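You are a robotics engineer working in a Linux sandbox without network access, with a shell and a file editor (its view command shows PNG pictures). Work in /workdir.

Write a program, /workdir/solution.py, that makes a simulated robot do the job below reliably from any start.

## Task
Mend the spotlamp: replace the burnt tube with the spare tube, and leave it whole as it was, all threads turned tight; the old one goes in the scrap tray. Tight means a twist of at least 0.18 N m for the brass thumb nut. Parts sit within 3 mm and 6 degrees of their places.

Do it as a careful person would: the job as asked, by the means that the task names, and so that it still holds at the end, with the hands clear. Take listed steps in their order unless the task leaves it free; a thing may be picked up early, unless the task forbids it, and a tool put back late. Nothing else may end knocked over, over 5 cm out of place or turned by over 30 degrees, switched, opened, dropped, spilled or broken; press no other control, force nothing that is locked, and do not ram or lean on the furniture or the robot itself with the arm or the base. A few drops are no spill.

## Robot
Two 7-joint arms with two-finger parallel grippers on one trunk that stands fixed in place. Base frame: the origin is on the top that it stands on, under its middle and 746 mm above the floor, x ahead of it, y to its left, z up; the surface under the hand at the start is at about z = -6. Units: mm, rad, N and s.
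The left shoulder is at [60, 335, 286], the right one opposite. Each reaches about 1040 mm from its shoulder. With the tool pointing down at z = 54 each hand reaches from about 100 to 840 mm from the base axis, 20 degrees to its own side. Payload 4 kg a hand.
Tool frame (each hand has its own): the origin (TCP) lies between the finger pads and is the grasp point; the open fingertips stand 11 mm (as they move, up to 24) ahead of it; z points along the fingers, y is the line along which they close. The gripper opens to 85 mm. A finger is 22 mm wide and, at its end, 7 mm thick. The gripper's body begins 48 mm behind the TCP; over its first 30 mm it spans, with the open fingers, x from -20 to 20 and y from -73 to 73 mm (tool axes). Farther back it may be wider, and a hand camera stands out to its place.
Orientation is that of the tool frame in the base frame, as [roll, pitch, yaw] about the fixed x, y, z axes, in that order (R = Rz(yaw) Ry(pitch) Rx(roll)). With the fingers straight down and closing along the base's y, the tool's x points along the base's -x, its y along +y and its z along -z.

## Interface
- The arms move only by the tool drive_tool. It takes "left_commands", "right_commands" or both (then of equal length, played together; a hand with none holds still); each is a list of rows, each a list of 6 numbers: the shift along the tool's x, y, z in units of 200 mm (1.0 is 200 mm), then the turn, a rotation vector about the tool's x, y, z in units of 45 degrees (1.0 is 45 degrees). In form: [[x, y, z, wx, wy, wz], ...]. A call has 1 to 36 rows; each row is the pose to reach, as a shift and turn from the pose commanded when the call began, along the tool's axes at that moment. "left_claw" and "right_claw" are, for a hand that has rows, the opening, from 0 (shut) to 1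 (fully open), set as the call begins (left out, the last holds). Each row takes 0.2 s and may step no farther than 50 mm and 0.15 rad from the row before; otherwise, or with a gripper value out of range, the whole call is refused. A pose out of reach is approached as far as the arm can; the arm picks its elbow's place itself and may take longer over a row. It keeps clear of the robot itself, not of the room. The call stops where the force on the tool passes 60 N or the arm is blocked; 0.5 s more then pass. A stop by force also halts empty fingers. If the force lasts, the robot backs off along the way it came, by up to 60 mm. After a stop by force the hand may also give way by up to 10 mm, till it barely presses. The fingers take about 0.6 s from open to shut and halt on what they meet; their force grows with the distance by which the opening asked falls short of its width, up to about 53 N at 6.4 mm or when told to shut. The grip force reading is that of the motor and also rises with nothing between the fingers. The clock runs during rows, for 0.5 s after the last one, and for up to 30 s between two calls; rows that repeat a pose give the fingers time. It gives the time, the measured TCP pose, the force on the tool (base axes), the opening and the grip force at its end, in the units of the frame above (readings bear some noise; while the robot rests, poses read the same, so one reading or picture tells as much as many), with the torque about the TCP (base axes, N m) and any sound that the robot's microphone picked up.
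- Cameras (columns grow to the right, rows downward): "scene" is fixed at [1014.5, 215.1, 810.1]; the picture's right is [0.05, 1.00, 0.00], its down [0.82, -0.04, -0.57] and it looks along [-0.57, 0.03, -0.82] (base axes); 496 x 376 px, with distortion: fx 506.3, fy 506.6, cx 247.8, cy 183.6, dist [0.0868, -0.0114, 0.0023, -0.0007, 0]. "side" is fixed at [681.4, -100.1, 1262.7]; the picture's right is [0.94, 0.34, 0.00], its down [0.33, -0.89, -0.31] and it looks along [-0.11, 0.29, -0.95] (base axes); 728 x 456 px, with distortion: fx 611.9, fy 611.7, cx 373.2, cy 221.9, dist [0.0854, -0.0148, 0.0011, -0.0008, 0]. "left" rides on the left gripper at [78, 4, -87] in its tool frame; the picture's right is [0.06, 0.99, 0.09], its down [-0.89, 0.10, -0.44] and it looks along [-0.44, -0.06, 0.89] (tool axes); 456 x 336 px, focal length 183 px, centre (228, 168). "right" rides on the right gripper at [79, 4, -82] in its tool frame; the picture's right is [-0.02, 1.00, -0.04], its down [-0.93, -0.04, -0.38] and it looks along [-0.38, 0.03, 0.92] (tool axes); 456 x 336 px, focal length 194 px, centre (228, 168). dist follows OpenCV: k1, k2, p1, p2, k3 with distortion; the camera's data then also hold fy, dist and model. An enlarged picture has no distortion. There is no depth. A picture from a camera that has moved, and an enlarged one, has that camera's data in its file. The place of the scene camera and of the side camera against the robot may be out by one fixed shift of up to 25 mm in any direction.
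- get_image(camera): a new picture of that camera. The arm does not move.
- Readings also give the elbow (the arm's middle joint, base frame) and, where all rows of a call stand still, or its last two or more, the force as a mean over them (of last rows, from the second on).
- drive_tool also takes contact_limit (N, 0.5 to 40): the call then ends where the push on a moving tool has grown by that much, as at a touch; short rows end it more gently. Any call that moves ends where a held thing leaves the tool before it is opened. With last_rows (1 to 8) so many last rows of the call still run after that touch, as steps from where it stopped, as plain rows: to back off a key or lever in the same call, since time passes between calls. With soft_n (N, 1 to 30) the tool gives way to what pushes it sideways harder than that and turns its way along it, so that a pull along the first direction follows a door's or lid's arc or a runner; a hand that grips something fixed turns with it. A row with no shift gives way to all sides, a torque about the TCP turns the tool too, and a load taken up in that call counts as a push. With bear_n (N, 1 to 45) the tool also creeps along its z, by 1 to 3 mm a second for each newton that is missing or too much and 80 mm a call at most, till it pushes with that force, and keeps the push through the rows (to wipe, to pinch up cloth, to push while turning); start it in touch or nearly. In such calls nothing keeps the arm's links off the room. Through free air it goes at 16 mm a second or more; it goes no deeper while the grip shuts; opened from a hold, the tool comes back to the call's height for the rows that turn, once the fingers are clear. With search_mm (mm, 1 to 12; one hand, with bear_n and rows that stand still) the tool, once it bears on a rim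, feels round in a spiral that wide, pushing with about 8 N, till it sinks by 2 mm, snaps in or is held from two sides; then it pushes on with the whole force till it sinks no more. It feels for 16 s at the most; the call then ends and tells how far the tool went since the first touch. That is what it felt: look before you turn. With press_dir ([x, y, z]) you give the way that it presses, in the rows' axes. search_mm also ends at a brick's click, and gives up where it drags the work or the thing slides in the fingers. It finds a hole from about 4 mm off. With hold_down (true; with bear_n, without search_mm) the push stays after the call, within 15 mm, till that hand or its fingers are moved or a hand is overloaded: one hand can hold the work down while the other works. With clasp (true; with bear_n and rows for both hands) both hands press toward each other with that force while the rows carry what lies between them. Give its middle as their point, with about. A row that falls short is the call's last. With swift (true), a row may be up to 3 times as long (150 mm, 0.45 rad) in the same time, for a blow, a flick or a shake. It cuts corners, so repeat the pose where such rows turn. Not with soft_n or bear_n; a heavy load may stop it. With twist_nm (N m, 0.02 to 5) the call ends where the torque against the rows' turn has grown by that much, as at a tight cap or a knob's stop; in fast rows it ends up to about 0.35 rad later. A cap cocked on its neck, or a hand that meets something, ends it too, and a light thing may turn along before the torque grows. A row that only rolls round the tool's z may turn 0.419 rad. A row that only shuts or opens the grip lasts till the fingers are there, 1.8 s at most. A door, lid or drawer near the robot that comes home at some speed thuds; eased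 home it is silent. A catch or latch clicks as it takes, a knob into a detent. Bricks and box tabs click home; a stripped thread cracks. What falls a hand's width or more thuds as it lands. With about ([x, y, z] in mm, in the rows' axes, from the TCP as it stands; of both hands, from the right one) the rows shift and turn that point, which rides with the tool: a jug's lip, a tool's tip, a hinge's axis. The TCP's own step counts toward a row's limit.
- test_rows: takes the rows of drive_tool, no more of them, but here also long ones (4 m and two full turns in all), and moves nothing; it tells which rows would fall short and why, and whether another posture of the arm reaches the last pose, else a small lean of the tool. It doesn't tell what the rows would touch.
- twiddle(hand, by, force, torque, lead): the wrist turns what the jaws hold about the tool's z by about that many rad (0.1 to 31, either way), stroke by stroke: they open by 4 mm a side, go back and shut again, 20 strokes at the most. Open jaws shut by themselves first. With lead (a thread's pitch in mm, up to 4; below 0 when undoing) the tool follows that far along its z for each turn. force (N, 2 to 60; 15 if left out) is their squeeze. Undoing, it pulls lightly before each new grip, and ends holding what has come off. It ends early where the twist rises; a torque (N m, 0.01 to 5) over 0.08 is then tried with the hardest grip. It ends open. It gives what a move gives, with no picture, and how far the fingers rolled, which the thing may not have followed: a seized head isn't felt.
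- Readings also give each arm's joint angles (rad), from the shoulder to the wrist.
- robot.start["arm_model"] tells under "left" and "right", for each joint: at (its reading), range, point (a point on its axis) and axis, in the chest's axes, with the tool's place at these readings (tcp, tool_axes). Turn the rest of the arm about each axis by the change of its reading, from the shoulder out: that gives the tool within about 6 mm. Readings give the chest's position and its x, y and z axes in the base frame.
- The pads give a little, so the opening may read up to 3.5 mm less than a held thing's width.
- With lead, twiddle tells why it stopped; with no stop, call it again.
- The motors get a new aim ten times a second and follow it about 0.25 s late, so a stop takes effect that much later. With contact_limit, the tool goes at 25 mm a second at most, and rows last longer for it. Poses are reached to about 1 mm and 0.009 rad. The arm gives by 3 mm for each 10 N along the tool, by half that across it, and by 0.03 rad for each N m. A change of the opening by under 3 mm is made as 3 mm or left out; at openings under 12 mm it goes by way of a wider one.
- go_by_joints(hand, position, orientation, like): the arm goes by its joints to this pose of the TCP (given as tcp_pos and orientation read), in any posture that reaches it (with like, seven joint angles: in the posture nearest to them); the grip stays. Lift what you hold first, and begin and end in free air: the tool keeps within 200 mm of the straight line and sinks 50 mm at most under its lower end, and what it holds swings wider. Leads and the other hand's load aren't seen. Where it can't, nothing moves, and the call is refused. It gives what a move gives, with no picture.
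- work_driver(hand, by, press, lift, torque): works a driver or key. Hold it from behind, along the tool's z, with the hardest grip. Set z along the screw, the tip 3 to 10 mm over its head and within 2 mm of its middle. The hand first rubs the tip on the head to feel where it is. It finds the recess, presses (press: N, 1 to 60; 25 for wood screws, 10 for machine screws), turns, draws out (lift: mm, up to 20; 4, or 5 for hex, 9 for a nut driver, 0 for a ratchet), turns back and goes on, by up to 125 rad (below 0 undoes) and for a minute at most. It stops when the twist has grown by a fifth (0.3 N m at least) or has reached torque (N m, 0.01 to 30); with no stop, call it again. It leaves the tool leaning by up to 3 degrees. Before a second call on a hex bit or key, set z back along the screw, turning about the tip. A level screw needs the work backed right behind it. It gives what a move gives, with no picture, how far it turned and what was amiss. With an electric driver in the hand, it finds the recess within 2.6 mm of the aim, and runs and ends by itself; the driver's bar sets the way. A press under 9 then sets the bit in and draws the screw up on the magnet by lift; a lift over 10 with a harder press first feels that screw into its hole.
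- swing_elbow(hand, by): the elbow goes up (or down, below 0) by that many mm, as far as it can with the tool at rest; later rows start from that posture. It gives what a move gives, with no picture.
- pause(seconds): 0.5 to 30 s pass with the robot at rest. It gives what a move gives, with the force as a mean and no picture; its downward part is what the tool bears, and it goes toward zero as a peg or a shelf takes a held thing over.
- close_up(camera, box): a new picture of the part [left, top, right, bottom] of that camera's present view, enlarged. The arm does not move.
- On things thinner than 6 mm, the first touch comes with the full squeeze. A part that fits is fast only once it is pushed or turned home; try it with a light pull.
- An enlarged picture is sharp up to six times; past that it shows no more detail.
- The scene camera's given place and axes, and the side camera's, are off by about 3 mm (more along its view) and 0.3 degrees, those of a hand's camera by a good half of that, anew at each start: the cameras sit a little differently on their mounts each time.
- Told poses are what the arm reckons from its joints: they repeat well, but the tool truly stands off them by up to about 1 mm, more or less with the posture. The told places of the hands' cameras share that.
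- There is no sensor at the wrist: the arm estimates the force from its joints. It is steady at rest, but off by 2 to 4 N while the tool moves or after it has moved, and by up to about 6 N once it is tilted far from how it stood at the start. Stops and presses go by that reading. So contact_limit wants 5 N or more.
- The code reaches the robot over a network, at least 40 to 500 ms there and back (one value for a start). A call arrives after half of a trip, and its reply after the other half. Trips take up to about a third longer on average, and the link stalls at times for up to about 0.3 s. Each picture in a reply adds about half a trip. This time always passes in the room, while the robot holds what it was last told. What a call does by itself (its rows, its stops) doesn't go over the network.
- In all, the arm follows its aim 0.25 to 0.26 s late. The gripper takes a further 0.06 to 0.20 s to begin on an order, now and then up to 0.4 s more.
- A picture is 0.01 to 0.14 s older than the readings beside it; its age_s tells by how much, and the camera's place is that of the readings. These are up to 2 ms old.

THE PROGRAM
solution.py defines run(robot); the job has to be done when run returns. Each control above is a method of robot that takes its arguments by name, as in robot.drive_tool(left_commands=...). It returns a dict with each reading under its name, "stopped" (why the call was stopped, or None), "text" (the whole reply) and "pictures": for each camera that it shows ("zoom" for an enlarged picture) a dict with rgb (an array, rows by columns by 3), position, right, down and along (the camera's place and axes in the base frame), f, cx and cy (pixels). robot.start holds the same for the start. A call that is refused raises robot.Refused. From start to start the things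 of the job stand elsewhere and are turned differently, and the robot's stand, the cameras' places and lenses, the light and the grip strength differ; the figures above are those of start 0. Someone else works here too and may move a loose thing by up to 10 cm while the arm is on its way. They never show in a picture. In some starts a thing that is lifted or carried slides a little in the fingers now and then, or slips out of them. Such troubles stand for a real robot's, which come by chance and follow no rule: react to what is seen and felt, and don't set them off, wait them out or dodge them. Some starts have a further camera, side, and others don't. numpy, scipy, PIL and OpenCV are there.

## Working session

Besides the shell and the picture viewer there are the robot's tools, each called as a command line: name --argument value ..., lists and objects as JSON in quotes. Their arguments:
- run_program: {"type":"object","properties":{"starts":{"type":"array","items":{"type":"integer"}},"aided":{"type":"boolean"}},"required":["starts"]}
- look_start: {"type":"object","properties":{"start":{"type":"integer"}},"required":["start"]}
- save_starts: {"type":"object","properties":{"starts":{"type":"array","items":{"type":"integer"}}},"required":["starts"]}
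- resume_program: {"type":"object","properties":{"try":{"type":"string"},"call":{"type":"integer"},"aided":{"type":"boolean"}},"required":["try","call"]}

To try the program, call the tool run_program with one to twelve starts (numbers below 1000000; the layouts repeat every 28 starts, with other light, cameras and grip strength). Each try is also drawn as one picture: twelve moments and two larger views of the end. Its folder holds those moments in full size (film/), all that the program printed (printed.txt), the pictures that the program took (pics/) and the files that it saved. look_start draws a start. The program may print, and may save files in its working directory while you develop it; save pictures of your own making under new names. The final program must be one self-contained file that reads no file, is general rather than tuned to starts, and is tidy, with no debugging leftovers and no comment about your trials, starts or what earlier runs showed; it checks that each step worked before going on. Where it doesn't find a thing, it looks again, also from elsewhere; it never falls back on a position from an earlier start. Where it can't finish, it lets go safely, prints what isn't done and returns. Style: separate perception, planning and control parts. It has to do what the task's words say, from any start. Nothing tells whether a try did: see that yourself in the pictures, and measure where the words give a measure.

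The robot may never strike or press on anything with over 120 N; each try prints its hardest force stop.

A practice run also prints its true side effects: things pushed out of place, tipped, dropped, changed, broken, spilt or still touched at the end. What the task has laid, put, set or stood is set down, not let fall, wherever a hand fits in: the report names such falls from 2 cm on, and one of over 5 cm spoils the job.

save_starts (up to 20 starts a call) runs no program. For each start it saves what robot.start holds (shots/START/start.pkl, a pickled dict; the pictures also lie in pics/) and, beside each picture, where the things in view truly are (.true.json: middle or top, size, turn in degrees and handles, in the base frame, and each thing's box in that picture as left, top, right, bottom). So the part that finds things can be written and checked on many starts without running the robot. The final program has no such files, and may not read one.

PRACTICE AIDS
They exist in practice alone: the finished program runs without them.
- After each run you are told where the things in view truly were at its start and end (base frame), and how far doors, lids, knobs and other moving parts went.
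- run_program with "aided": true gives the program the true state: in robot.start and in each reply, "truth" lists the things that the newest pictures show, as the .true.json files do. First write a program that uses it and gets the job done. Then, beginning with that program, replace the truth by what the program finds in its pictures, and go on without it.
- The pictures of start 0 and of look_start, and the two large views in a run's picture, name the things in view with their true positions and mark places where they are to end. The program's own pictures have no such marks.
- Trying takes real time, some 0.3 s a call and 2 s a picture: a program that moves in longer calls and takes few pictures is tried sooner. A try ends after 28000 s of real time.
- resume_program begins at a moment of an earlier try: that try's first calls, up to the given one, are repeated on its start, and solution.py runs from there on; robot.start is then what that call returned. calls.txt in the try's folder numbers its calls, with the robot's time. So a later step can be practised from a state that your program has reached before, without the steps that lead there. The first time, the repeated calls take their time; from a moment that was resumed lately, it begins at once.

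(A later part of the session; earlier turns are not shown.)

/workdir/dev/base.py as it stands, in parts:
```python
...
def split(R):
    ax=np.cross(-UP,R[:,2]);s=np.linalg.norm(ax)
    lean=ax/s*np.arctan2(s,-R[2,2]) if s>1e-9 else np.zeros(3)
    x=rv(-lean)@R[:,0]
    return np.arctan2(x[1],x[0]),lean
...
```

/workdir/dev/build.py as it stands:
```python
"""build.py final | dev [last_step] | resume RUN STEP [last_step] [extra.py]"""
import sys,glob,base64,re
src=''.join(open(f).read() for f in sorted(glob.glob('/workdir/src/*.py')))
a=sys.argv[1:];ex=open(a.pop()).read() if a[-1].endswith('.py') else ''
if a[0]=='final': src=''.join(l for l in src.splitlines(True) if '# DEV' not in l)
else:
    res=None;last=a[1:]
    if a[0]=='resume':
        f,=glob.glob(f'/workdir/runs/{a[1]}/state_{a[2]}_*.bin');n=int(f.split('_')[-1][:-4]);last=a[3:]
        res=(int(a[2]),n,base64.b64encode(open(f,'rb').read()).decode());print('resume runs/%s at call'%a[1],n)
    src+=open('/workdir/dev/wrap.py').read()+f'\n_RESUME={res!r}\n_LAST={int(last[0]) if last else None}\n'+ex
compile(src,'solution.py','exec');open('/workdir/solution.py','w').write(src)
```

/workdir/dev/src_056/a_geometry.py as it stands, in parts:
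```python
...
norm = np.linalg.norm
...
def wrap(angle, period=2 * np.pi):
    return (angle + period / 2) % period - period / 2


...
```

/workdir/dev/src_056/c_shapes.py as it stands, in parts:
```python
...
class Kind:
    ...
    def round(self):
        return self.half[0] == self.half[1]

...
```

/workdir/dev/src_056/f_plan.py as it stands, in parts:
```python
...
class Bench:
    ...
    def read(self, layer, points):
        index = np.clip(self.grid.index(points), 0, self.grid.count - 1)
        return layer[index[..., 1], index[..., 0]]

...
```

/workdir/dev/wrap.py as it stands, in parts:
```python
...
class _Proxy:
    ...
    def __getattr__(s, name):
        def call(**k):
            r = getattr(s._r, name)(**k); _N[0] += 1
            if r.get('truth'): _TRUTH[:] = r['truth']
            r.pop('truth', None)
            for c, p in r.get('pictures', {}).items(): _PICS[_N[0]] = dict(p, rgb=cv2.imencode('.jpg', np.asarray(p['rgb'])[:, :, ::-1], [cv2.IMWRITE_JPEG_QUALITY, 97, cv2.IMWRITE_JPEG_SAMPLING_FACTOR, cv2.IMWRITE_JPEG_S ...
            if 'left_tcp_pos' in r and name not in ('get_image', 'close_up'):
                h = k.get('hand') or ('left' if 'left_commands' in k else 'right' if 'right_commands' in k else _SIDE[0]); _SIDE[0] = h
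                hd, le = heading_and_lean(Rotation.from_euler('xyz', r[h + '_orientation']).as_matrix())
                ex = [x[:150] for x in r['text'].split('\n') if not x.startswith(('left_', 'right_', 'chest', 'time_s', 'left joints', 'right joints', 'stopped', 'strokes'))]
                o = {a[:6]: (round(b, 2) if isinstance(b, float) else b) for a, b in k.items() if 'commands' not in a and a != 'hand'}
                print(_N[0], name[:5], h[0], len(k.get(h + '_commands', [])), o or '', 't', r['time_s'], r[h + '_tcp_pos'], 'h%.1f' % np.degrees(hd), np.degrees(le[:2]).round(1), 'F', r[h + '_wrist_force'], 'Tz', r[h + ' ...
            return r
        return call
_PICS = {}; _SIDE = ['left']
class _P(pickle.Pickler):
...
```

run_program --starts '[138,139,140,141,142,143,144,145,146,147,148,149]' --aided false

```text
start 138: the program ran to its end; ended at 1684 s after 472 calls; force stops 0; side effects: none; picture: runs/056_start138/film.png
truly, at the start (base frame, mm): lamp housing middle [603.0, 260.0, 39.0], turned 59.0 degrees; tube middle [632.0, 243.0, 38.0], turned 59.0 degrees; spare tube middle [907.0, 248.0, 4.0], turned 37.0 degrees; tube middle [574.0, 277.0, 38.0], turned 59.0 degrees; tube retainer middle [603.0, 260.0, 53.0], turned 59.0 degrees; filter screen middle [603.0, 260.0, 71.0], turned 59.0 degrees; safety grille middle [603.0, 260.0, 80.0], turned 59.0 degrees; brass thumb nut middle [556.0, 181.0, 78.0], turned -85.0 degrees; brass thumb nut middle [649.0, 339.0, 80.0], turned 59.0 degrees; burnt tube middle [603.0, 260.0, 38.0], turned 59.0 degrees; scrap top [792.0, 399.0, 0.0], turned 137.0 degrees; spotlamp leaflet middle [441.0, 452.0, 127.0], turned 41.0 degrees; ointment mill leaflet middle [261.0, 605.0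, 127.0], turned -140.0 degrees
truly, at the end (base frame, mm): lamp housing middle [602.0, 262.0, 39.0], turned 59.0 degrees; tube middle [631.0, 245.0, 38.0], turned 59.0 degrees; spare tube middle [603.0, 263.0, 38.0], turned 59.0 degrees; tube middle [574.0, 279.0, 38.0], turned 59.0 degrees; tube retainer middle [603.0, 263.0, 53.0], turned 59.0 degrees; filter screen middle [602.0, 263.0, 71.0], turned 59.0 degrees; safety grille middle [602.0, 263.0, 80.0], turned 59.0 degrees; brass thumb nut middle [555.0, 184.0, 78.0], turned -103.0 degrees; brass thumb nut middle [649.0, 341.0, 78.0], turned -99.0 degrees; burnt tube middle [793.0, 400.0, 8.0], turned 46.0 degrees; scrap top [788.0, 403.0, 0.0], turned 136.0 degrees; spotlamp leaflet middle [441.0, 452.0, 127.0], turned 41.0 degrees; scrap tray middle [788.0, 403.0, 11.0], turned 136.0 degrees
The spotlamp is mended.

start 139: the program ran to its end; ended at 1424 s after 430 calls; force stops 0; side effects: none; picture: runs/056_start139/film.png
truly, at the start (base frame, mm): lamp housing middle [504.0, 178.0, 35.0], turned 2.0 degrees; tube middle [505.0, 146.0, 34.0], turned 2.0 degrees; spare tube middle [833.0, 177.0, 1.0], turned -74.0 degrees; tube middle [503.0, 210.0, 34.0], turned 2.0 degrees; tube retainer middle [504.0, 178.0, 48.0], turned 2.0 degrees; filter screen middle [504.0, 178.0, 65.0], turned 2.0 degrees; safety grille middle [504.0, 178.0, 74.0], turned 2.0 degrees; brass thumb nut middle [416.0, 175.0, 72.0], turned 155.0 degrees; brass thumb nut middle [592.0, 181.0, 73.0], turned 13.0 degrees; burnt tube middle [504.0, 178.0, 34.0], turned 2.0 degrees; scrap top [758.0, 305.0, -3.0], turned -61.0 degrees; spotlamp leaflet middle [508.0, 431.0, 122.0], turned 32.0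 degrees; ointment mill leaflet middle [264.0, 551.0, 122.0], turned -144.0 degrees; scrap tray middle [758.0, 305.0, 8.0], turned -61.0 degrees
truly, at the end (base frame, mm): lamp housing middle [502.0, 178.0, 35.0], turned 1.0 degrees; tube middle [502.0, 146.0, 34.0], turned 1.0 degrees; spare tube middle [502.0, 178.0, 34.0], turned 1.0 degrees; tube middle [502.0, 210.0, 34.0], turned 1.0 degrees; tube retainer middle [503.0, 178.0, 48.0], turned 1.0 degrees; filter screen middle [502.0, 178.0, 65.0], turned 1.0 degrees; safety grille middle [502.0, 178.0, 74.0], turned 1.0 degrees; brass thumb nut middle [415.0, 176.0, 72.0], turned -69.0 degrees; brass thumb nut middle [590.0, 179.0, 72.0], turned -68.0 degrees; burnt tube middle [759.0, 305.0, 5.0], turned 29.0 degrees; scrap top [758.0, 305.0, -3.0], turned -61.0 degrees; spotlamp leaflet middle [505.0, 438.0, 122.0], turned 30.0 degrees
The spotlamp is mended.

start 140: the program ran to its end; ended at 1417 s after 405 calls; force stops 0; side effects: none; picture: runs/056_start140/film.png
truly, at the start (base frame, mm): lamp housing middle [456.0, 319.0, 35.0], turned 13.0 degrees; tube middle [463.0, 288.0, 34.0], turned 13.0 degrees; spare tube middle [665.0, 380.0, 2.0], turned -56.0 degrees; tube middle [449.0, 350.0, 34.0], turned 13.0 degrees; tube retainer middle [456.0, 319.0, 48.0], turned 13.0 degrees; filter screen middle [456.0, 319.0, 65.0], turned 13.0 degrees; safety grille middle [456.0, 319.0, 74.0], turned 13.0 degrees; brass thumb nut middle [372.0, 300.0, 73.0], turned -147.0 degrees; brass thumb nut middle [541.0, 338.0, 73.0], turned -134.0 degrees; burnt tube middle [456.0, 319.0, 34.0], turned 13.0 degrees; scrap top [579.0, 201.0, -2.0], turned 145.0 degrees; spotlamp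 leaflet middle [348.0, 508.0, 118.0], turned 41.0 degrees; ointment mill leaflet middle [123.0, 607.0, 118.0], turned -136.0 degrees; scrap tray middle [579.0, 201.0, 8.0], turned 145.0 degrees
truly, at the end (base frame, mm): lamp housing middle [456.0, 320.0, 35.0], turned 13.0 degrees; tube middle [464.0, 289.0, 34.0], turned 13.0 degrees; spare tube middle [457.0, 320.0, 34.0], turned 13.0 degrees; tube middle [449.0, 351.0, 34.0], turned 13.0 degrees; tube retainer middle [455.0, 320.0, 48.0], turned 13.0 degrees; filter screen middle [457.0, 320.0, 65.0], turned 14.0 degrees; safety grille middle [456.0, 320.0, 73.0], turned 13.0 degrees; brass thumb nut middle [371.0, 300.0, 72.0], turned -170.0 degrees; brass thumb nut middle [541.0, 340.0, 72.0], turned 167.0 degrees; burnt tube middle [581.0, 202.0, 5.0], turned 55.0 degrees; scrap top [580.0, 201.0, -2.0], turned 145.0 degrees; spotlamp leaflet middle [348.0, 508.0, 118.0], turned 41.0 degrees; scrap tray middle [580.0, 201.0, 8.0], turned 145.0 degrees
The spotlamp is mended.

start 141: the program ran to its end; ended at 1478 s after 425 calls; force stops 0; side effects: none; picture: runs/056_start141/film.png
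truly, at the start (base frame, mm): lamp housing middle [473.0, 382.0, 35.0], turned 44.0 degrees; tube middle [495.0, 359.0, 34.0], turned 44.0 degrees; spare tube middle [729.0, 274.0, 2.0], turned 29.0 degrees; tube middle [451.0, 405.0, 34.0], turned 44.0 degrees; tube retainer middle [473.0, 382.0, 48.0], turned 44.0 degrees; filter screen middle [473.0, 382.0, 65.0], turned 44.0 degrees; safety grille middle [473.0, 382.0, 73.0], turned 44.0 degrees; brass thumb nut middle [411.0, 321.0, 71.0], turned 44.0 degrees; brass thumb nut middle [535.0, 442.0, 71.0], turned 44.0 degrees; burnt tube middle [473.0, 382.0, 34.0], turned 44.0 degrees; scrap top [654.0, 559.0, -2.0], turned -87.0 degrees; spotlamp leaflet middle [362.0, 527.0, 122.0], turned 50.0 degrees; scrap tray middle [654.0, 559.0, 8.0], turned -87.0 degrees; tube rest middle [746.0, 388.0, 4.0], turned 65.0 degrees; ointment mill leaflet middle [142.0, 632.0, 122.0], turned -129.0 degrees
truly, at the end (base frame, mm): lamp housing middle [473.0, 382.0, 35.0], turned 44.0 degrees; tube middle [495.0, 359.0, 34.0], turned 44.0 degrees; spare tube middle [474.0, 382.0, 34.0], turned 44.0 degrees; tube middle [451.0, 404.0, 34.0], turned 44.0 degrees; tube retainer middle [473.0, 382.0, 48.0], turned 44.0 degrees; filter screen middle [473.0, 382.0, 65.0], turned 44.0 degrees; safety grille middle [472.0, 382.0, 73.0], turned 44.0 degrees; brass thumb nut middle [410.0, 322.0, 71.0], turned -126.0 degrees; brass thumb nut middle [535.0, 442.0, 71.0], turned -124.0 degrees; burnt tube middle [655.0, 559.0, 5.0], turned 4.0 degrees; scrap top [654.0, 559.0, -2.0], turned -87.0 degrees; spotlamp leaflet middle [362.0, 527.0, 122.0], turned 50.0 degrees
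Setback: the spare tube is no longer where it was.
The spotlamp is mended.

start 142: the program ran to its end; ended at 1578 s after 432 calls; force stops 0; side effects: none; picture: runs/056_start142/film.png
truly, at the start (base frame, mm): lamp housing middle [490.0, 303.0, 32.0], turned 114.0 degrees; tube middle [519.0, 316.0, 31.0], turned 114.0 degrees; spare tube middle [748.0, 321.0, -1.0], turned 16.0 degrees; tube middle [461.0, 291.0, 31.0], turned 114.0 degrees; tube retainer middle [490.0, 303.0, 45.0], turned 114.0 degrees; filter screen middle [490.0, 303.0, 62.0], turned 114.0 degrees; safety grille middle [490.0, 303.0, 71.0], turned 114.0 degrees; brass thumb nut middle [525.0, 224.0, 70.0], turned 107.0 degrees; brass thumb nut middle [454.0, 383.0, 69.0], turned 114.0 degrees; burnt tube middle [490.0, 303.0, 31.0], turned 114.0 degrees; scrap top [628.0, 483.0, -5.0], turned 60.0 degrees; spotlamp leaflet middle [345.0, 535.0, 117.0], turned 38.0 degrees; scrap tray middle [628.0, 483.0, 5.0], turned 60.0 degrees; tube rest middle [747.0, 389.0, 1.0], turned 43.0 degrees; ointment mill leaflet middle [105.0, 626.0, 117.0], turned -137.0 degrees
truly, at the end (base frame, mm): lamp housing middle [489.0, 303.0, 32.0], turned 113.0 degrees; tube middle [518.0, 316.0, 31.0], turned 113.0 degrees; spare tube middle [489.0, 302.0, 31.0], turned -67.0 degrees; tube middle [460.0, 290.0, 31.0], turned 113.0 degrees; tube retainer middle [490.0, 303.0, 45.0], turned 113.0 degrees; filter screen middle [490.0, 303.0, 62.0], turned 113.0 degrees; safety grille middle [490.0, 303.0, 70.0], turned 113.0 degrees; brass thumb nut middle [524.0, 223.0, 69.0], turned -58.0 degrees; brass thumb nut middle [455.0, 383.0, 69.0], turned -20.0 degrees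; burnt tube middle [628.0, 484.0, 2.0], turned 150.0 degrees; scrap top [629.0, 483.0, -5.0], turned 60.0 degrees; spotlamp leaflet middle [345.0, 535.0, 117.0], turned 38.0 degrees; scrap tray middle [629.0, 483.0, 5.0], turned 60.0 degrees
Setback: the filter screen is no longer where it was.
The spotlamp is mended.

start 143: the program ran to its end; ended at 1851 s after 424 calls; force stops 0; side effects: none; picture: runs/056_start143/film.png
truly, at the start (base frame, mm): lamp housing middle [542.0, 249.0, 39.0], turned 39.0 degrees; tube middle [561.0, 224.0, 38.0], turned 39.0 degrees; spare tube middle [807.0, 370.0, 19.0], turned 72.0 degrees; tube middle [522.0, 274.0, 38.0], turned 39.0 degrees; tube retainer middle [542.0, 249.0, 53.0], turned 39.0 degrees; filter screen middle [542.0, 249.0, 70.0], turned 39.0 degrees; safety grille middle [542.0, 249.0, 78.0], turned 39.0 degrees; brass thumb nut middle [474.0, 195.0, 76.0], turned 39.0 degrees; brass thumb nut middle [609.0, 303.0, 76.0], turned -154.0 degrees; burnt tube middle [542.0, 249.0, 38.0], turned 39.0 degrees; scrap top [678.0, 439.0, 3.0], turned 53.0 degrees; spotlamp leaflet middle [414.0, 532.0, 137.0], turned 42.0 degrees; scrap tray middle [678.0, 439.0, 13.0], turned 53.0 degrees; ointment mill leaflet middle [139.0, 630.0, 137.0], turned -137.0 degrees
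truly, at the end (base frame, mm): lamp housing middle [541.0, 249.0, 39.0], turned 38.0 degrees; tube middle [561.0, 225.0, 38.0], turned 38.0 degrees; spare tube middle [542.0, 250.0, 38.0], turned -142.0 degrees; tube middle [521.0, 274.0, 38.0], turned 38.0 degrees; tube retainer middle [542.0, 250.0, 53.0], turned 38.0 degrees; filter screen middle [542.0, 249.0, 70.0], turned 38.0 degrees; safety grille middle [541.0, 249.0, 78.0], turned 38.0 degrees; brass thumb nut middle [473.0, 196.0, 76.0], turned -125.0 degrees; brass thumb nut middle [609.0, 303.0, 76.0], turned -155.0 degrees; burnt tube middle [679.0, 438.0, 10.0], turned -37.0 degrees; scrap top [679.0, 438.0, 3.0], turned 53.0 degrees; spotlamp leaflet middle [414.0, 532.0, 137.0], turned 42.0 degrees; scrap tray middle [679.0, 438.0, 13.0], turned 53.0 degrees
The spotlamp is mended.

start 144: the program ran to its end; ended at 1452 s after 417 calls; force stops 0; side effects: none; picture: runs/056_start144/film.png
truly, at the start (base frame, mm): lamp housing middle [594.0, 207.0, 36.0], turned 20.0 degrees; tube middle [605.0, 177.0, 35.0], turned 20.0 degrees; spare tube middle [548.0, 390.0, 3.0], turned 28.0 degrees; tube middle [583.0, 237.0, 35.0], turned 20.0 degrees; tube retainer middle [594.0, 207.0, 49.0], turned 20.0 degrees; filter screen middle [594.0, 207.0, 66.0], turned 20.0 degrees; safety grille middle [594.0, 207.0, 74.0], turned 20.0 degrees; brass thumb nut middle [513.0, 177.0, 72.0], turned 20.0 degrees; brass thumb nut middle [675.0, 236.0, 72.0], turned 20.0 degrees; burnt tube middle [594.0, 207.0, 35.0], turned 20.0 degrees; scrap top [715.0, 446.0, -1.0], turned 48.0 degrees; spotlamp leaflet middle [390.0, 488.0, 119.0], turned 37.0 degrees; scrap tray middle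 [715.0, 446.0, 9.0], turned 48.0 degrees; ointment mill leaflet middle [165.0, 613.0, 119.0], turned -137.0 degrees
truly, at the end (base frame, mm): lamp housing middle [593.0, 208.0, 36.0], turned 20.0 degrees; tube middle [604.0, 178.0, 35.0], turned 20.0 degrees; spare tube middle [593.0, 208.0, 35.0], turned 20.0 degrees; tube middle [583.0, 238.0, 35.0], turned 20.0 degrees; tube retainer middle [594.0, 208.0, 49.0], turned 20.0 degrees; filter screen middle [593.0, 209.0, 66.0], turned 20.0 degrees; safety grille middle [593.0, 208.0, 74.0], turned 20.0 degrees; brass thumb nut middle [512.0, 179.0, 72.0], turned -145.0 degrees; brass thumb nut middle [674.0, 238.0, 72.0], turned -173.0 degrees; burnt tube middle [715.0, 447.0, 6.0], turned -42.0 degrees; scrap top [715.0, 446.0, -1.0], turned 48.0 degrees
The spotlamp is mended.

start 145: the program ran to its end; ended at 1601 s after 447 calls; force stops 0; side effects: none; picture: runs/056_start145/film.png
truly, at the start (base frame, mm): lamp housing middle [540.0, 129.0, 34.0], turned 62.0 degrees; tube middle [569.0, 114.0, 33.0], turned 62.0 degrees; spare tube middle [807.0, 181.0, 13.0], turned -156.0 degrees; tube middle [511.0, 145.0, 33.0], turned 62.0 degrees; tube retainer middle [540.0, 129.0, 48.0], turned 62.0 degrees; filter screen middle [540.0, 129.0, 66.0], turned 62.0 degrees; safety grille middle [540.0, 129.0, 74.0], turned 62.0 degrees; brass thumb nut middle [497.0, 50.0, 72.0], turned 62.0 degrees; brass thumb nut middle [582.0, 209.0, 74.0], turned 163.0 degrees; burnt tube middle [540.0, 129.0, 33.0], turned 62.0 degrees; scrap top [782.0, 331.0, -4.0], turned 160.0 degrees; spotlamp leaflet middle [530.0, 435.0, 130.0], turned 33.0 degrees; ointment mill leaflet middle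 [302.0, 576.0, 130.0], turned -141.0 degrees
truly, at the end (base frame, mm): lamp housing middle [540.0, 130.0, 34.0], turned 62.0 degrees; tube middle [569.0, 114.0, 33.0], turned 62.0 degrees; spare tube middle [540.0, 130.0, 33.0], turned -118.0 degrees; tube middle [511.0, 145.0, 33.0], turned 62.0 degrees; tube retainer middle [540.0, 129.0, 48.0], turned 62.0 degrees; filter screen middle [540.0, 129.0, 66.0], turned 62.0 degrees; safety grille middle [539.0, 130.0, 74.0], turned 62.0 degrees; brass thumb nut middle [497.0, 50.0, 72.0], turned -64.0 degrees; brass thumb nut middle [582.0, 209.0, 72.0], turned 119.0 degrees; burnt tube middle [782.0, 333.0, 4.0], turned 70.0 degrees; scrap top [775.0, 334.0, -4.0], turned 160.0 degrees; spotlamp leaflet middle [530.0, 435.0, 130.0], turned 33.0 degrees
The spotlamp is mended.

start 146: the program ran to its end; ended at 1879 s after 559 calls; force stops 0; side effects: none; picture: runs/056_start146/film.png
truly, at the start (base frame, mm): lamp housing middle [608.0, -8.0, 38.0], turned 50.0 degrees; tube middle [632.0, -29.0, 37.0], turned 50.0 degrees; spare tube middle [709.0, 248.0, 4.0], turned 49.0 degrees; tube middle [583.0, 13.0, 37.0], turned 50.0 degrees; tube retainer middle [608.0, -8.0, 52.0], turned 50.0 degrees; filter screen middle [608.0, -8.0, 69.0], turned 50.0 degrees; safety grille middle [608.0, -8.0, 77.0], turned 50.0 degrees; brass thumb nut middle [551.0, -75.0, 75.0], turned 50.0 degrees; brass thumb nut middle [665.0, 59.0, 77.0], turned 38.0 degrees; burnt tube middle [608.0, -8.0, 37.0], turned 50.0 degrees; scrap top [878.0, 231.0, 0.0], turned 36.0 degrees; spotlamp leaflet middle [551.0, 323.0, 124.0], turned 33.0 degrees; ointment mill leaflet middle [385.0, 502.0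, 124.0], turned -149.0 degrees
truly, at the end (base frame, mm): lamp housing middle [608.0, -8.0, 38.0], turned 49.0 degrees; tube middle [633.0, -29.0, 37.0], turned 49.0 degrees; spare tube middle [609.0, -8.0, 37.0], turned 49.0 degrees; tube middle [584.0, 13.0, 37.0], turned 49.0 degrees; tube retainer middle [610.0, -8.0, 52.0], turned 49.0 degrees; filter screen middle [609.0, -8.0, 69.0], turned 48.0 degrees; safety grille middle [609.0, -8.0, 77.0], turned 49.0 degrees; brass thumb nut middle [550.0, -75.0, 75.0], turned -154.0 degrees; brass thumb nut middle [667.0, 58.0, 75.0], turned -9.0 degrees; burnt tube middle [899.0, 247.0, 8.0], turned -54.0 degrees; scrap top [878.0, 232.0, 0.0], turned 36.0 degrees
Setback: the filter screen does not go onto the studs.
Setback: the filter screen is no longer where it was.
The spotlamp is mended.

start 147: the program ran to its end; ended at 1327 s after 407 calls; force stops 0; side effects: none; picture: runs/056_start147/film.png
truly, at the start (base frame, mm): lamp housing middle [529.0, 46.0, 35.0], turned 54.0 degrees; tube middle [556.0, 26.0, 34.0], turned 54.0 degrees; spare tube middle [736.0, 106.0, 0.0], turned 129.0 degrees; tube middle [502.0, 65.0, 34.0], turned 54.0 degrees; tube retainer middle [529.0, 46.0, 50.0], turned 54.0 degrees; filter screen middle [529.0, 46.0, 67.0], turned 54.0 degrees; safety grille middle [529.0, 46.0, 76.0], turned 54.0 degrees; brass thumb nut middle [476.0, -28.0, 76.0], turned -147.0 degrees; brass thumb nut middle [582.0, 120.0, 75.0], turned 43.0 degrees; burnt tube middle [529.0, 46.0, 34.0], turned 54.0 degrees; scrap top [650.0, 276.0, -3.0], turned -54.0 degrees; spotlamp leaflet middle [503.0, 404.0, 132.0], turned 34.0 degrees; scrap tray middle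 [650.0, 276.0, 7.0], turned -54.0 degrees; ointment mill leaflet middle [290.0, 552.0, 132.0], turned -147.0 degrees
truly, at the end (base frame, mm): lamp housing middle [529.0, 46.0, 35.0], turned 55.0 degrees; tube middle [557.0, 27.0, 34.0], turned 55.0 degrees; spare tube middle [529.0, 47.0, 34.0], turned -125.0 degrees; tube middle [502.0, 65.0, 34.0], turned 55.0 degrees; tube retainer middle [529.0, 47.0, 50.0], turned 55.0 degrees; filter screen middle [529.0, 46.0, 67.0], turned 55.0 degrees; safety grille middle [529.0, 46.0, 76.0], turned 55.0 degrees; brass thumb nut middle [476.0, -29.0, 74.0], turned 162.0 degrees; brass thumb nut middle [582.0, 121.0, 74.0], turned -18.0 degrees; burnt tube middle [652.0, 277.0, 4.0], turned 36.0 degrees; scrap top [650.0, 276.0, -3.0], turned -54.0 degrees
The spotlamp is mended.

start 148: the program ran to its end; ended at 1543 s after 422 calls; force stops 0; side effects: none; picture: runs/056_start148/film.png
truly, at the start (base frame, mm): lamp housing middle [574.0, -79.0, 39.0], turned 69.0 degrees; tube middle [605.0, -91.0, 38.0], turned 69.0 degrees; spare tube middle [737.0, -44.0, 4.0], turned 127.0 degrees; tube middle [542.0, -67.0, 38.0], turned 69.0 degrees; tube retainer middle [574.0, -79.0, 53.0], turned 69.0 degrees; filter screen middle [574.0, -79.0, 71.0], turned 69.0 degrees; safety grille middle [574.0, -79.0, 80.0], turned 69.0 degrees; brass thumb nut middle [541.0, -165.0, 78.0], turned 69.0 degrees; brass thumb nut middle [607.0, 7.0, 78.0], turned 69.0 degrees; burnt tube middle [574.0, -79.0, 38.0], turned 69.0 degrees; scrap top [826.0, 57.0, 0.0], turned 19.0 degrees; spotlamp leaflet middle [614.0, 235.0, 133.0], turned 16.0 degrees; ointment mill leaflet middle [419.0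, 449.0, 133.0], turned -165.0 degrees
truly, at the end (base frame, mm): lamp housing middle [573.0, -78.0, 39.0], turned 68.0 degrees; tube middle [605.0, -91.0, 38.0], turned 68.0 degrees; spare tube middle [574.0, -78.0, 38.0], turned -112.0 degrees; tube middle [542.0, -66.0, 38.0], turned 68.0 degrees; tube retainer middle [573.0, -78.0, 53.0], turned 68.0 degrees; filter screen middle [573.0, -77.0, 71.0], turned 68.0 degrees; safety grille middle [573.0, -78.0, 80.0], turned 68.0 degrees; brass thumb nut middle [539.0, -164.0, 78.0], turned -43.0 degrees; brass thumb nut middle [607.0, 7.0, 78.0], turned 27.0 degrees; burnt tube middle [825.0, 58.0, 8.0], turned 110.0 degrees; scrap top [827.0, 57.0, 0.0], turned 19.0 degrees; ointment mill leaflet middle [419.0, 449.0, 133.0], turned -165.0 degrees; gear guard middle [121.0, 596.0, 56.0], turned -165.0 degrees; gear guard middle [65.0, 581.0, 56.0], turned 15.0 degrees; spotlamp leaflet middle [614.0, 235.0, 133.0], turned 16.0 degrees; clamp bar middle [224.0, 623.0, 6.0], turned -165.0 degrees
The spotlamp is mended.

start 149: the program ran to its end; ended at 1873 s after 503 calls; force stops 0; side effects: none; picture: runs/056_start149/film.png
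truly, at the start (base frame, mm): lamp housing middle [447.0, -182.0, 35.0], turned -38.0 degrees; tube middle [427.0, -208.0, 34.0], turned -38.0 degrees; spare tube middle [677.0, -263.0, 2.0], turned 53.0 degrees; tube middle [466.0, -157.0, 34.0], turned -38.0 degrees; tube retainer middle [447.0, -182.0, 49.0], turned -38.0 degrees; filter screen middle [447.0, -182.0, 66.0], turned -38.0 degrees; safety grille middle [447.0, -182.0, 74.0], turned -38.0 degrees; brass thumb nut middle [378.0, -129.0, 72.0], turned -38.0 degrees; brass thumb nut middle [516.0, -236.0, 72.0], turned -38.0 degrees; burnt tube middle [447.0, -182.0, 34.0], turned -38.0 degrees; scrap top [770.0, -123.0, -2.0], turned -100.0 degrees; spotlamp leaflet middle [628.0, 134.0, 138.0], turned 5.0 degrees; ointment mill leaflet middle [484.0, 351.0, 138.0], turned -173.0 degrees
truly, at the end (base frame, mm): lamp housing middle [446.0, -182.0, 35.0], turned -38.0 degrees; tube middle [427.0, -208.0, 34.0], turned -38.0 degrees; spare tube middle [446.0, -182.0, 34.0], turned -38.0 degrees; tube middle [466.0, -157.0, 34.0], turned -38.0 degrees; tube retainer middle [446.0, -182.0, 49.0], turned -38.0 degrees; filter screen middle [447.0, -182.0, 66.0], turned -38.0 degrees; safety grille middle [446.0, -182.0, 74.0], turned -38.0 degrees; brass thumb nut middle [377.0, -129.0, 72.0], turned -176.0 degrees; brass thumb nut middle [515.0, -236.0, 72.0], turned -144.0 degrees; burnt tube middle [771.0, -122.0, 5.0], turned -10.0 degrees; scrap top [771.0, -123.0, -2.0], turned -100.0 degrees; gear guard middle [189.0, 517.0, 51.0], turned -175.0 degrees; gear guard middle [137.0, 487.0, 51.0], turned 10.0 degrees; ointment mill leaflet middle [484.0, 351.0, 138.0], turned -173.0 degrees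; clamp bar middle [266.0, 545.0, 4.0], turned -173.0 degrees; clamp bar middle [316.0, 550.0, 4.0], turned -173.0 degrees
Setback: stopped in row 5 (right hand): the held thing left the tool; the commanded pose is now the measured one.
The spotlamp is mended.
```

View /workdir/runs/056_start139/film.png

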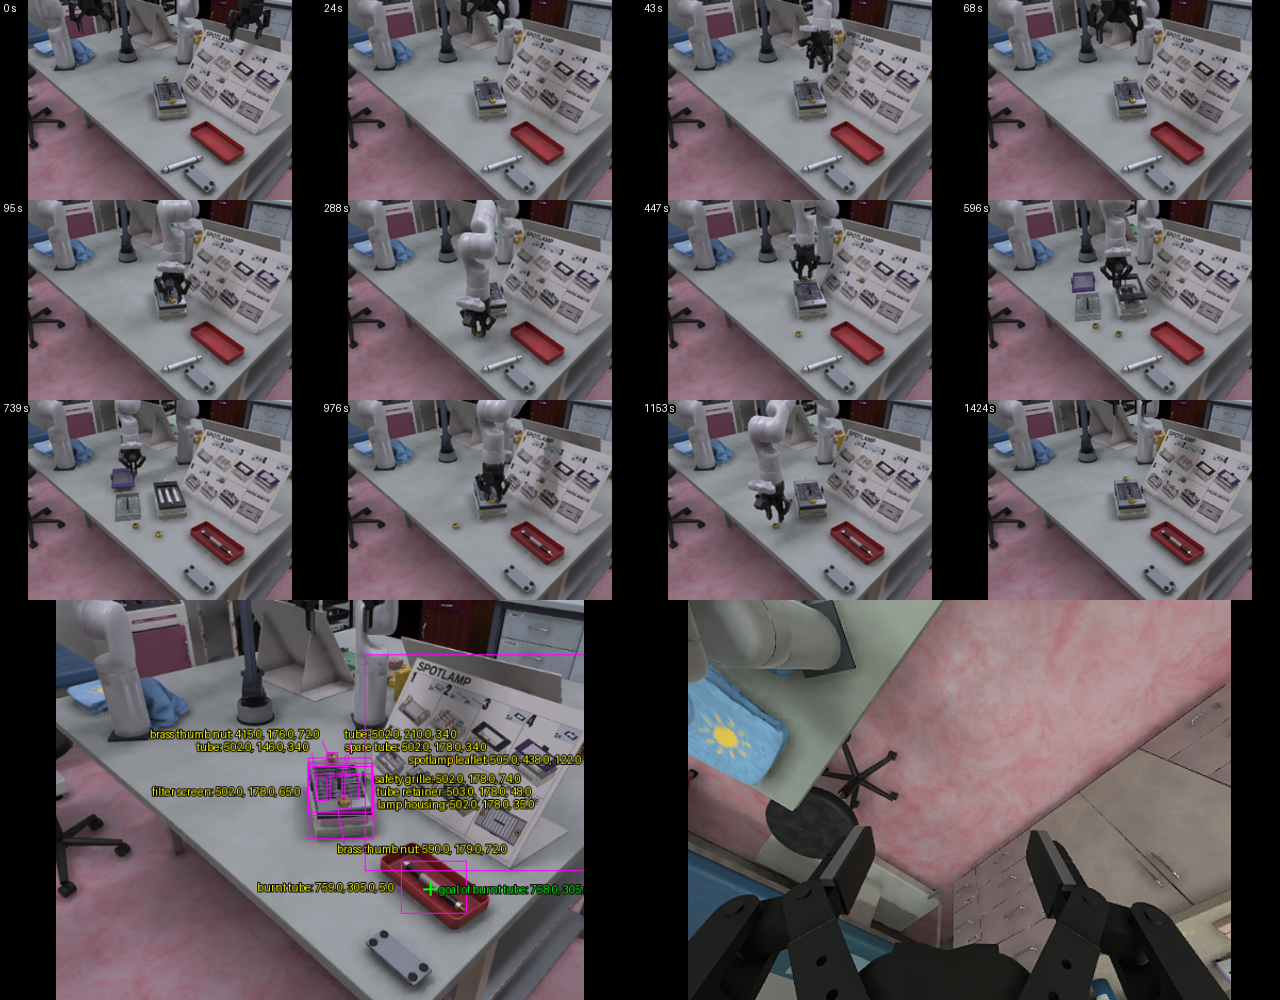

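View /workdir/runs/056_start146/film.png

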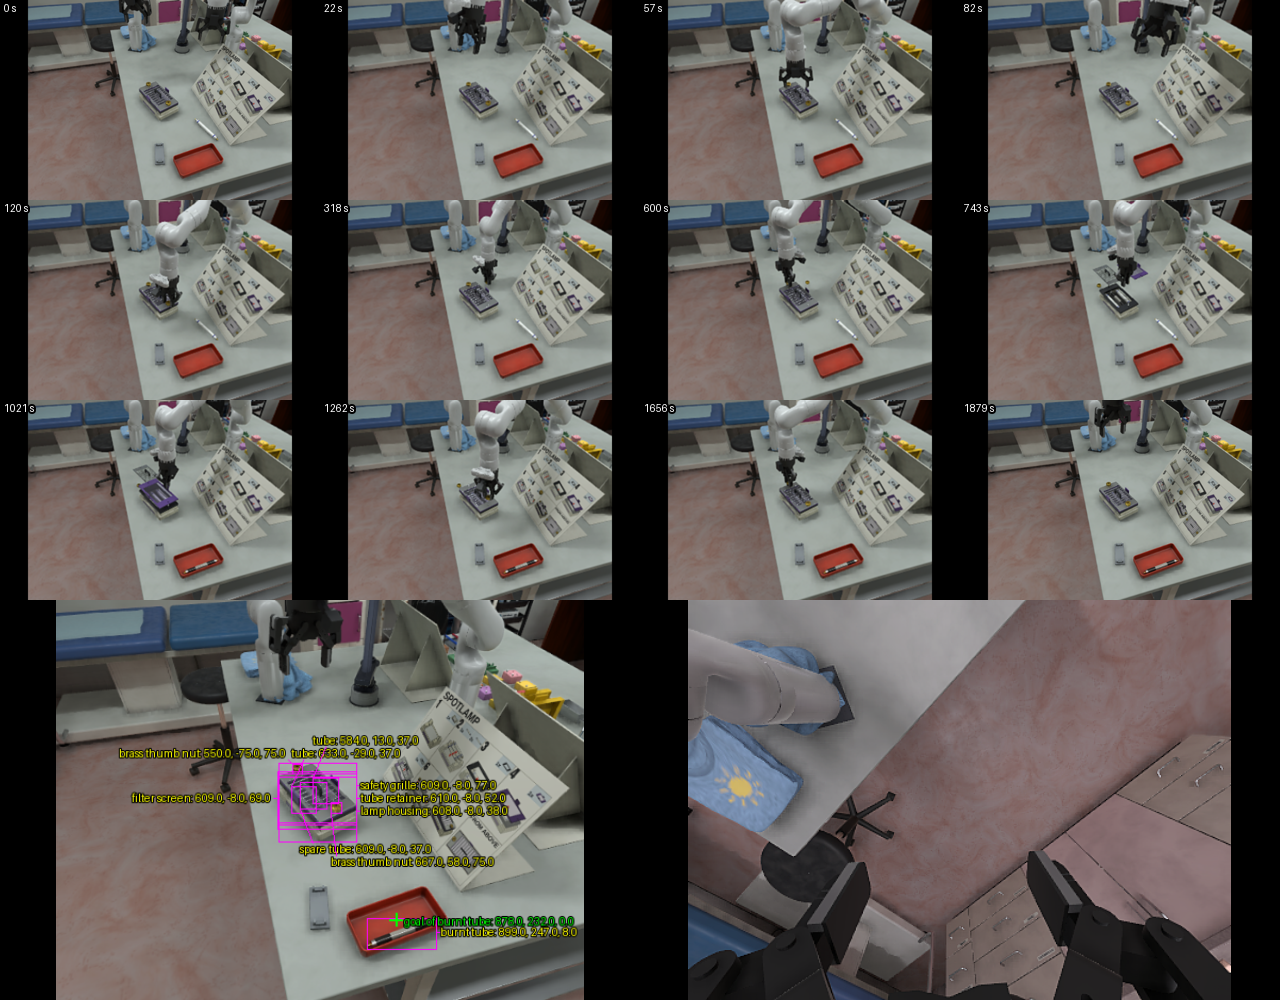

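```bash
cd /workdir; ls runs/056_start139; cat runs/056_start149/printed.txt; cmp solution.py dev/solution_056.py && echo same; ls runs/056_start139/pics | wc -l; cat dev/lib.py | head -40
```

```text
calls.txt
film
film.png
pics
printed.txt
solution.py
Setback: stopped in row 5 (right hand): the held thing left the tool; the commanded pose is now the measured one.
The spotlamp is mended.
same
338
import glob,json,pickle,sys,time
def trace(*a): pass
for _f in sorted(glob.glob('/workdir/src/*.py')): exec(compile(open(_f).read(),_f,'exec'))
np.set_printoptions(precision=2,suppress=True,linewidth=200)
def load(f):
    j=json.load(open(f.replace('.png','.json')));p={k:(np.array(v) if isinstance(v,list) else v) for k,v in j.items()};p['rgb']=cv2.imread(f)[:,:,::-1].copy();return p
def overlay(shape,pose,scale,view,k=2):
    im=cv2.resize(view.rgb[:,:,::-1],None,fx=k,fy=k,interpolation=cv2.INTER_CUBIC)
    m=match_edges(shape,pose,scale,view,.8)
    if m is None:return im
    pts,e,_=misses(m,pose,scale)
    for q,w,x in zip(view.project(pts),m.weights,e):
        cv2.circle(im,tuple(int(round(((a+.5)*k-.5)*16)) for a in q),16,(0,255,0) if w>.15 and abs(x)<.3 else (0,255,255) if w>.15 and abs(x)<.6 else (0,0,255),-1,cv2.LINE_AA,4)
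    return im
def sheet(ims,cols,out='/workdir/view/a.png',sc=1):
    h=max(i.shape[0] for i in ims);w=max(i.shape[1] for i in ims);rows=(len(ims)+cols-1)//cols
    M=np.zeros((rows*h,cols*w,3),np.uint8)
    for k,i in enumerate(ims):
        r,c=divmod(k,cols);M[r*h:r*h+i.shape[0],c*w:c*w+i.shape[1]]=i if i.ndim==3 else i[...,None]
    if sc!=1:M=cv2.resize(M,None,fx=sc,fy=sc,interpolation=cv2.INTER_AREA)
    cv2.imwrite(out,M)
def edge_report(shape,items,width=1.2):
    """items: (pose,scale,views). per-edge 3D shift (and radius change) that the pictures ask for"""
    D={}
    for pose,scale,views in items:
        for v in views:
            m=match_edges(shape,pose,scale,v,width)
            if m is None:continue
            p,e,s=misses(m,pose,scale)
            for n in set(m.numbers):
                k=m.numbers==n;D.setdefault(n,[]).append(np.c_[s[k]@pose.R,e[k],m.weights[k],m.local[k]])
    for n in sorted(D):
        A=np.concatenate(D[n])
        if n<len(shape.edges): c=shape.edges[n][:,0].mean(0);t=shape.edges[n][:,1].mean(0);rnd=norm(t)<.5;out=unit(A[:,5:]-c)
        else: c=shape.rods[n-len(shape.edges)][0].mean(0);t=shape.rods[n-len(shape.edges)][1];rnd=True;d=A[:,5:]-c;out=unit(d-np.outer(d@t,t))
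        J=np.c_[A[:,:3],(A[:,:3]*out).sum(1)*rnd];x=np.zeros(4)
        for _ in range(8):
            r=A[:,3]+J@x;w=A[:,4]/(1+(r/.25)**2);x=-np.linalg.solve(J.T@(J*w[:,None])+.01*w.sum()*np.eye(4)*.3+1e-6*np.eye(4),J.T@(w*A[:,3]))
        print(' ',n,np.round(c,1),'o' if rnd else '-','d',np.round(x if rnd else x[:3],2),'mad %.2f w %.2f n %d'%(np.median(abs(r)),A[:,4].mean(),len(A)))
def survey(run):
```

```bash
cd /workdir && python3 - <<'EOF'
import cv2,glob,numpy as np
fs=sorted(glob.glob('runs/056_start139/film/*.png'));ims=[cv2.imread(f,0) for f in fs];print(ims[0].shape)
h,w=ims[0].shape
for name,(x0,y0,x1,y1) in dict(right=(.86,.36,.97,.56),top=(.78,.22,.93,.34)).items():
    t=ims[0][int(y0*h):int(y1*h),int(x0*w):int(x1*w)]
    for f,im in zip(fs,ims):
        r=cv2.matchTemplate(im,t,cv2.TM_CCOEFF_NORMED);_,m,_,p=cv2.minMaxLoc(r)
        print(name,f.split('/')[-1],p[0]-int(x0*w),p[1]-int(y0*h),round(m,2),end=' | ')
    print()
EOF
python3 - <<'EOF'
import re
s=open('/workdir/dev/wrap.py').read()
if '_WATCH' not in s:
    s=s.replace("            r.pop('truth', None)\n","""            for t in r.pop('truth', None) or []:
                if any(w in t['name'] for w in ('leaflet', 'tray', 'rest')):
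                    old = _WATCH.setdefault(t['name'], t['centre'])
                    if norm(np.subtract(old, t['centre'])) > 1.5: _WATCH[t['name']] = t['centre']; print('  * MOVED', t['name'], old, t['centre'], 'by call', _N[0], file=_LOG, flush=True)
""").replace("_PICS = {};","_WATCH = {}; _PICS = {};")
    open('/workdir/dev/wrap.py','w').write(s)
EOF
grep -c _WATCH dev/wrap.py; python3 dev/build.py dev 11
```

```text
(400, 640)
right 00_0s.png 0 0 1.0 | right 01_24s.png 0 0 1.0 | right 02_43s.png 0 0 1.0 | right 03_68s.png 0 0 1.0 | right 04_95s.png 0 0 1.0 | right 05_288s.png 0 0 1.0 | right 06_447s.png 0 0 1.0 | right 07_596s.png 0 0 1.0 | right 08_739s.png 0 0 1.0 | right 09_976s.png 0 0 1.0 | right 10_1153s.png 0 0 0.99 | right 11_1424s.png 0 0 0.99 | 
top 00_0s.png 0 0 1.0 | top 01_24s.png 0 0 0.98 | top 02_43s.png 0 0 0.98 | top 03_68s.png 0 0 0.98 | top 04_95s.png 0 0 0.98 | top 05_288s.png 0 0 0.98 | top 06_447s.png 0 0 0.98 | top 07_596s.png 0 0 0.98 | top 08_739s.png 0 0 0.98 | top 09_976s.png 0 0 0.98 | top 10_1153s.png 0 -1 0.93 | top 11_1424s.png 0 -1 0.93 | 
3
```

```bash
cd /workdir && awk '$2>960 && $2<1160' runs/056_start139/calls.txt | grep -v close_up | tr '\n' ';' | cut -c1-1500; python3 dev/build.py dev
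```

```text
323 976.0 s twiddle;324 978.1 s drive_tool;325 979.2 s drive_tool;326 1038.3 s twiddle;327 1039.6 s drive_tool;328 1051.7 s twiddle;329 1051.9 s get_image;330 1053.9 s drive_tool;331 1058.6 s twiddle;332 1058.8 s get_image;333 1060.8 s drive_tool;334 1061.9 s drive_tool;335 1074.8 s twiddle;336 1075.0 s get_image;337 1077.0 s drive_tool;338 1082.0 s twiddle;339 1082.2 s get_image;340 1084.3 s drive_tool;341 1089.3 s twiddle;342 1089.5 s get_image;343 1091.6 s drive_tool;344 1093.3 s drive_tool;345 1095.2 s drive_tool;346 1095.3 s get_image;347 1097.6 s drive_tool;348 1097.8 s get_image;349 1100.5 s drive_tool;350 1100.7 s get_image;351 1103.1 s drive_tool;352 1103.2 s get_image;353 1105.5 s drive_tool;354 1105.7 s get_image;355 1108.4 s drive_tool;356 1108.6 s get_image;357 1111.0 s drive_tool;358 1111.1 s get_image;359 1113.4 s drive_tool;360 1113.6 s get_image;361 1116.0 s drive_tool;362 1116.2 s get_image;363 1118.3 s drive_tool;364 1120.0 s drive_tool;366 1124.6 s drive_tool;368 1126.3 s drive_tool;371 1128.8 s drive_tool;374 1131.7 s drive_tool;375 1133.4 s drive_tool;376 1138.9 s drive_tool;377 1140.4 s drive_tool;378 1142.1 s drive_tool;379 1143.4 s drive_tool;382 1146.8 s drive_tool;384 1152.9 s drive_tool;386 1155.8 s drive_tool;387 1157.5 s drive_tool;388 1159.2 s drive_tool;
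```

run_program --starts '[139,146]' --aided true

```text
start 139: the program ran to its end; ended at 1514 s after 491 calls; force stops 0; side effects: none; picture: runs/057_start139/film.png
truly, at the start (base frame, mm): lamp housing middle [504.0, 178.0, 35.0], turned 2.0 degrees; tube middle [505.0, 146.0, 34.0], turned 2.0 degrees; spare tube middle [833.0, 177.0, 1.0], turned -74.0 degrees; tube middle [503.0, 210.0, 34.0], turned 2.0 degrees; tube retainer middle [504.0, 178.0, 48.0], turned 2.0 degrees; filter screen middle [504.0, 178.0, 65.0], turned 2.0 degrees; safety grille middle [504.0, 178.0, 74.0], turned 2.0 degrees; brass thumb nut middle [416.0, 175.0, 72.0], turned 155.0 degrees; brass thumb nut middle [592.0, 181.0, 73.0], turned 13.0 degrees; burnt tube middle [504.0, 178.0, 34.0], turned 2.0 degrees; scrap top [758.0, 305.0, -3.0], turned -61.0 degrees; spotlamp leaflet middle [508.0, 431.0, 122.0], turned 32.0 degrees; ointment mill leaflet middle [264.0, 551.0, 122.0], turned -144.0 degrees; scrap tray middle [758.0, 305.0, 8.0], turned -61.0 degrees
truly, at the end (base frame, mm): lamp housing middle [505.0, 177.0, 35.0], turned 1.0 degrees; tube middle [506.0, 145.0, 34.0], turned 2.0 degrees; spare tube middle [505.0, 177.0, 34.0], turned 1.0 degrees; tube middle [504.0, 210.0, 34.0], turned 1.0 degrees; tube retainer middle [505.0, 177.0, 48.0], turned 1.0 degrees; filter screen middle [505.0, 178.0, 65.0], turned 1.0 degrees; safety grille middle [505.0, 178.0, 74.0], turned 1.0 degrees; brass thumb nut middle [417.0, 175.0, 72.0], turned -68.0 degrees; brass thumb nut middle [592.0, 179.0, 72.0], turned -63.0 degrees; burnt tube middle [759.0, 304.0, 5.0], turned 29.0 degrees; scrap top [759.0, 305.0, -3.0], turned -61.0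 degrees; spotlamp leaflet middle [506.0, 437.0, 122.0], turned 30.0 degrees
Setback: the far thumb nut is no longer where it was.
The spotlamp is mended.

start 146: the program ran to its end; ended at 1661 s after 456 calls; force stops 0; side effects: none; picture: runs/057_start146/film.png
truly, at the start (base frame, mm): lamp housing middle [608.0, -8.0, 38.0], turned 50.0 degrees; tube middle [632.0, -29.0, 37.0], turned 50.0 degrees; spare tube middle [709.0, 248.0, 4.0], turned 49.0 degrees; tube middle [583.0, 13.0, 37.0], turned 50.0 degrees; tube retainer middle [608.0, -8.0, 52.0], turned 50.0 degrees; filter screen middle [608.0, -8.0, 69.0], turned 50.0 degrees; safety grille middle [608.0, -8.0, 77.0], turned 50.0 degrees; brass thumb nut middle [551.0, -75.0, 75.0], turned 50.0 degrees; brass thumb nut middle [665.0, 59.0, 77.0], turned 38.0 degrees; burnt tube middle [608.0, -8.0, 37.0], turned 50.0 degrees; scrap top [878.0, 231.0, 0.0], turned 36.0 degrees; spotlamp leaflet middle [551.0, 323.0, 124.0], turned 33.0 degrees; ointment mill leaflet middle [385.0, 502.0, 124.0], turned -149.0 degrees
truly, at the end (base frame, mm): lamp housing middle [607.0, -8.0, 38.0], turned 49.0 degrees; tube middle [632.0, -29.0, 37.0], turned 49.0 degrees; spare tube middle [608.0, -8.0, 37.0], turned 49.0 degrees; tube middle [584.0, 13.0, 37.0], turned 49.0 degrees; tube retainer middle [608.0, -9.0, 52.0], turned 49.0 degrees; filter screen middle [608.0, -9.0, 69.0], turned 49.0 degrees; safety grille middle [607.0, -9.0, 77.0], turned 49.0 degrees; brass thumb nut middle [550.0, -75.0, 75.0], turned -116.0 degrees; brass thumb nut middle [665.0, 58.0, 75.0], turned 16.0 degrees; burnt tube middle [884.0, 237.0, 8.0], turned -54.0 degrees; scrap top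 [877.0, 232.0, 0.0], turned 36.0 degrees
Setback: the spare tube is no longer where it was.
The spotlamp is mended.
```

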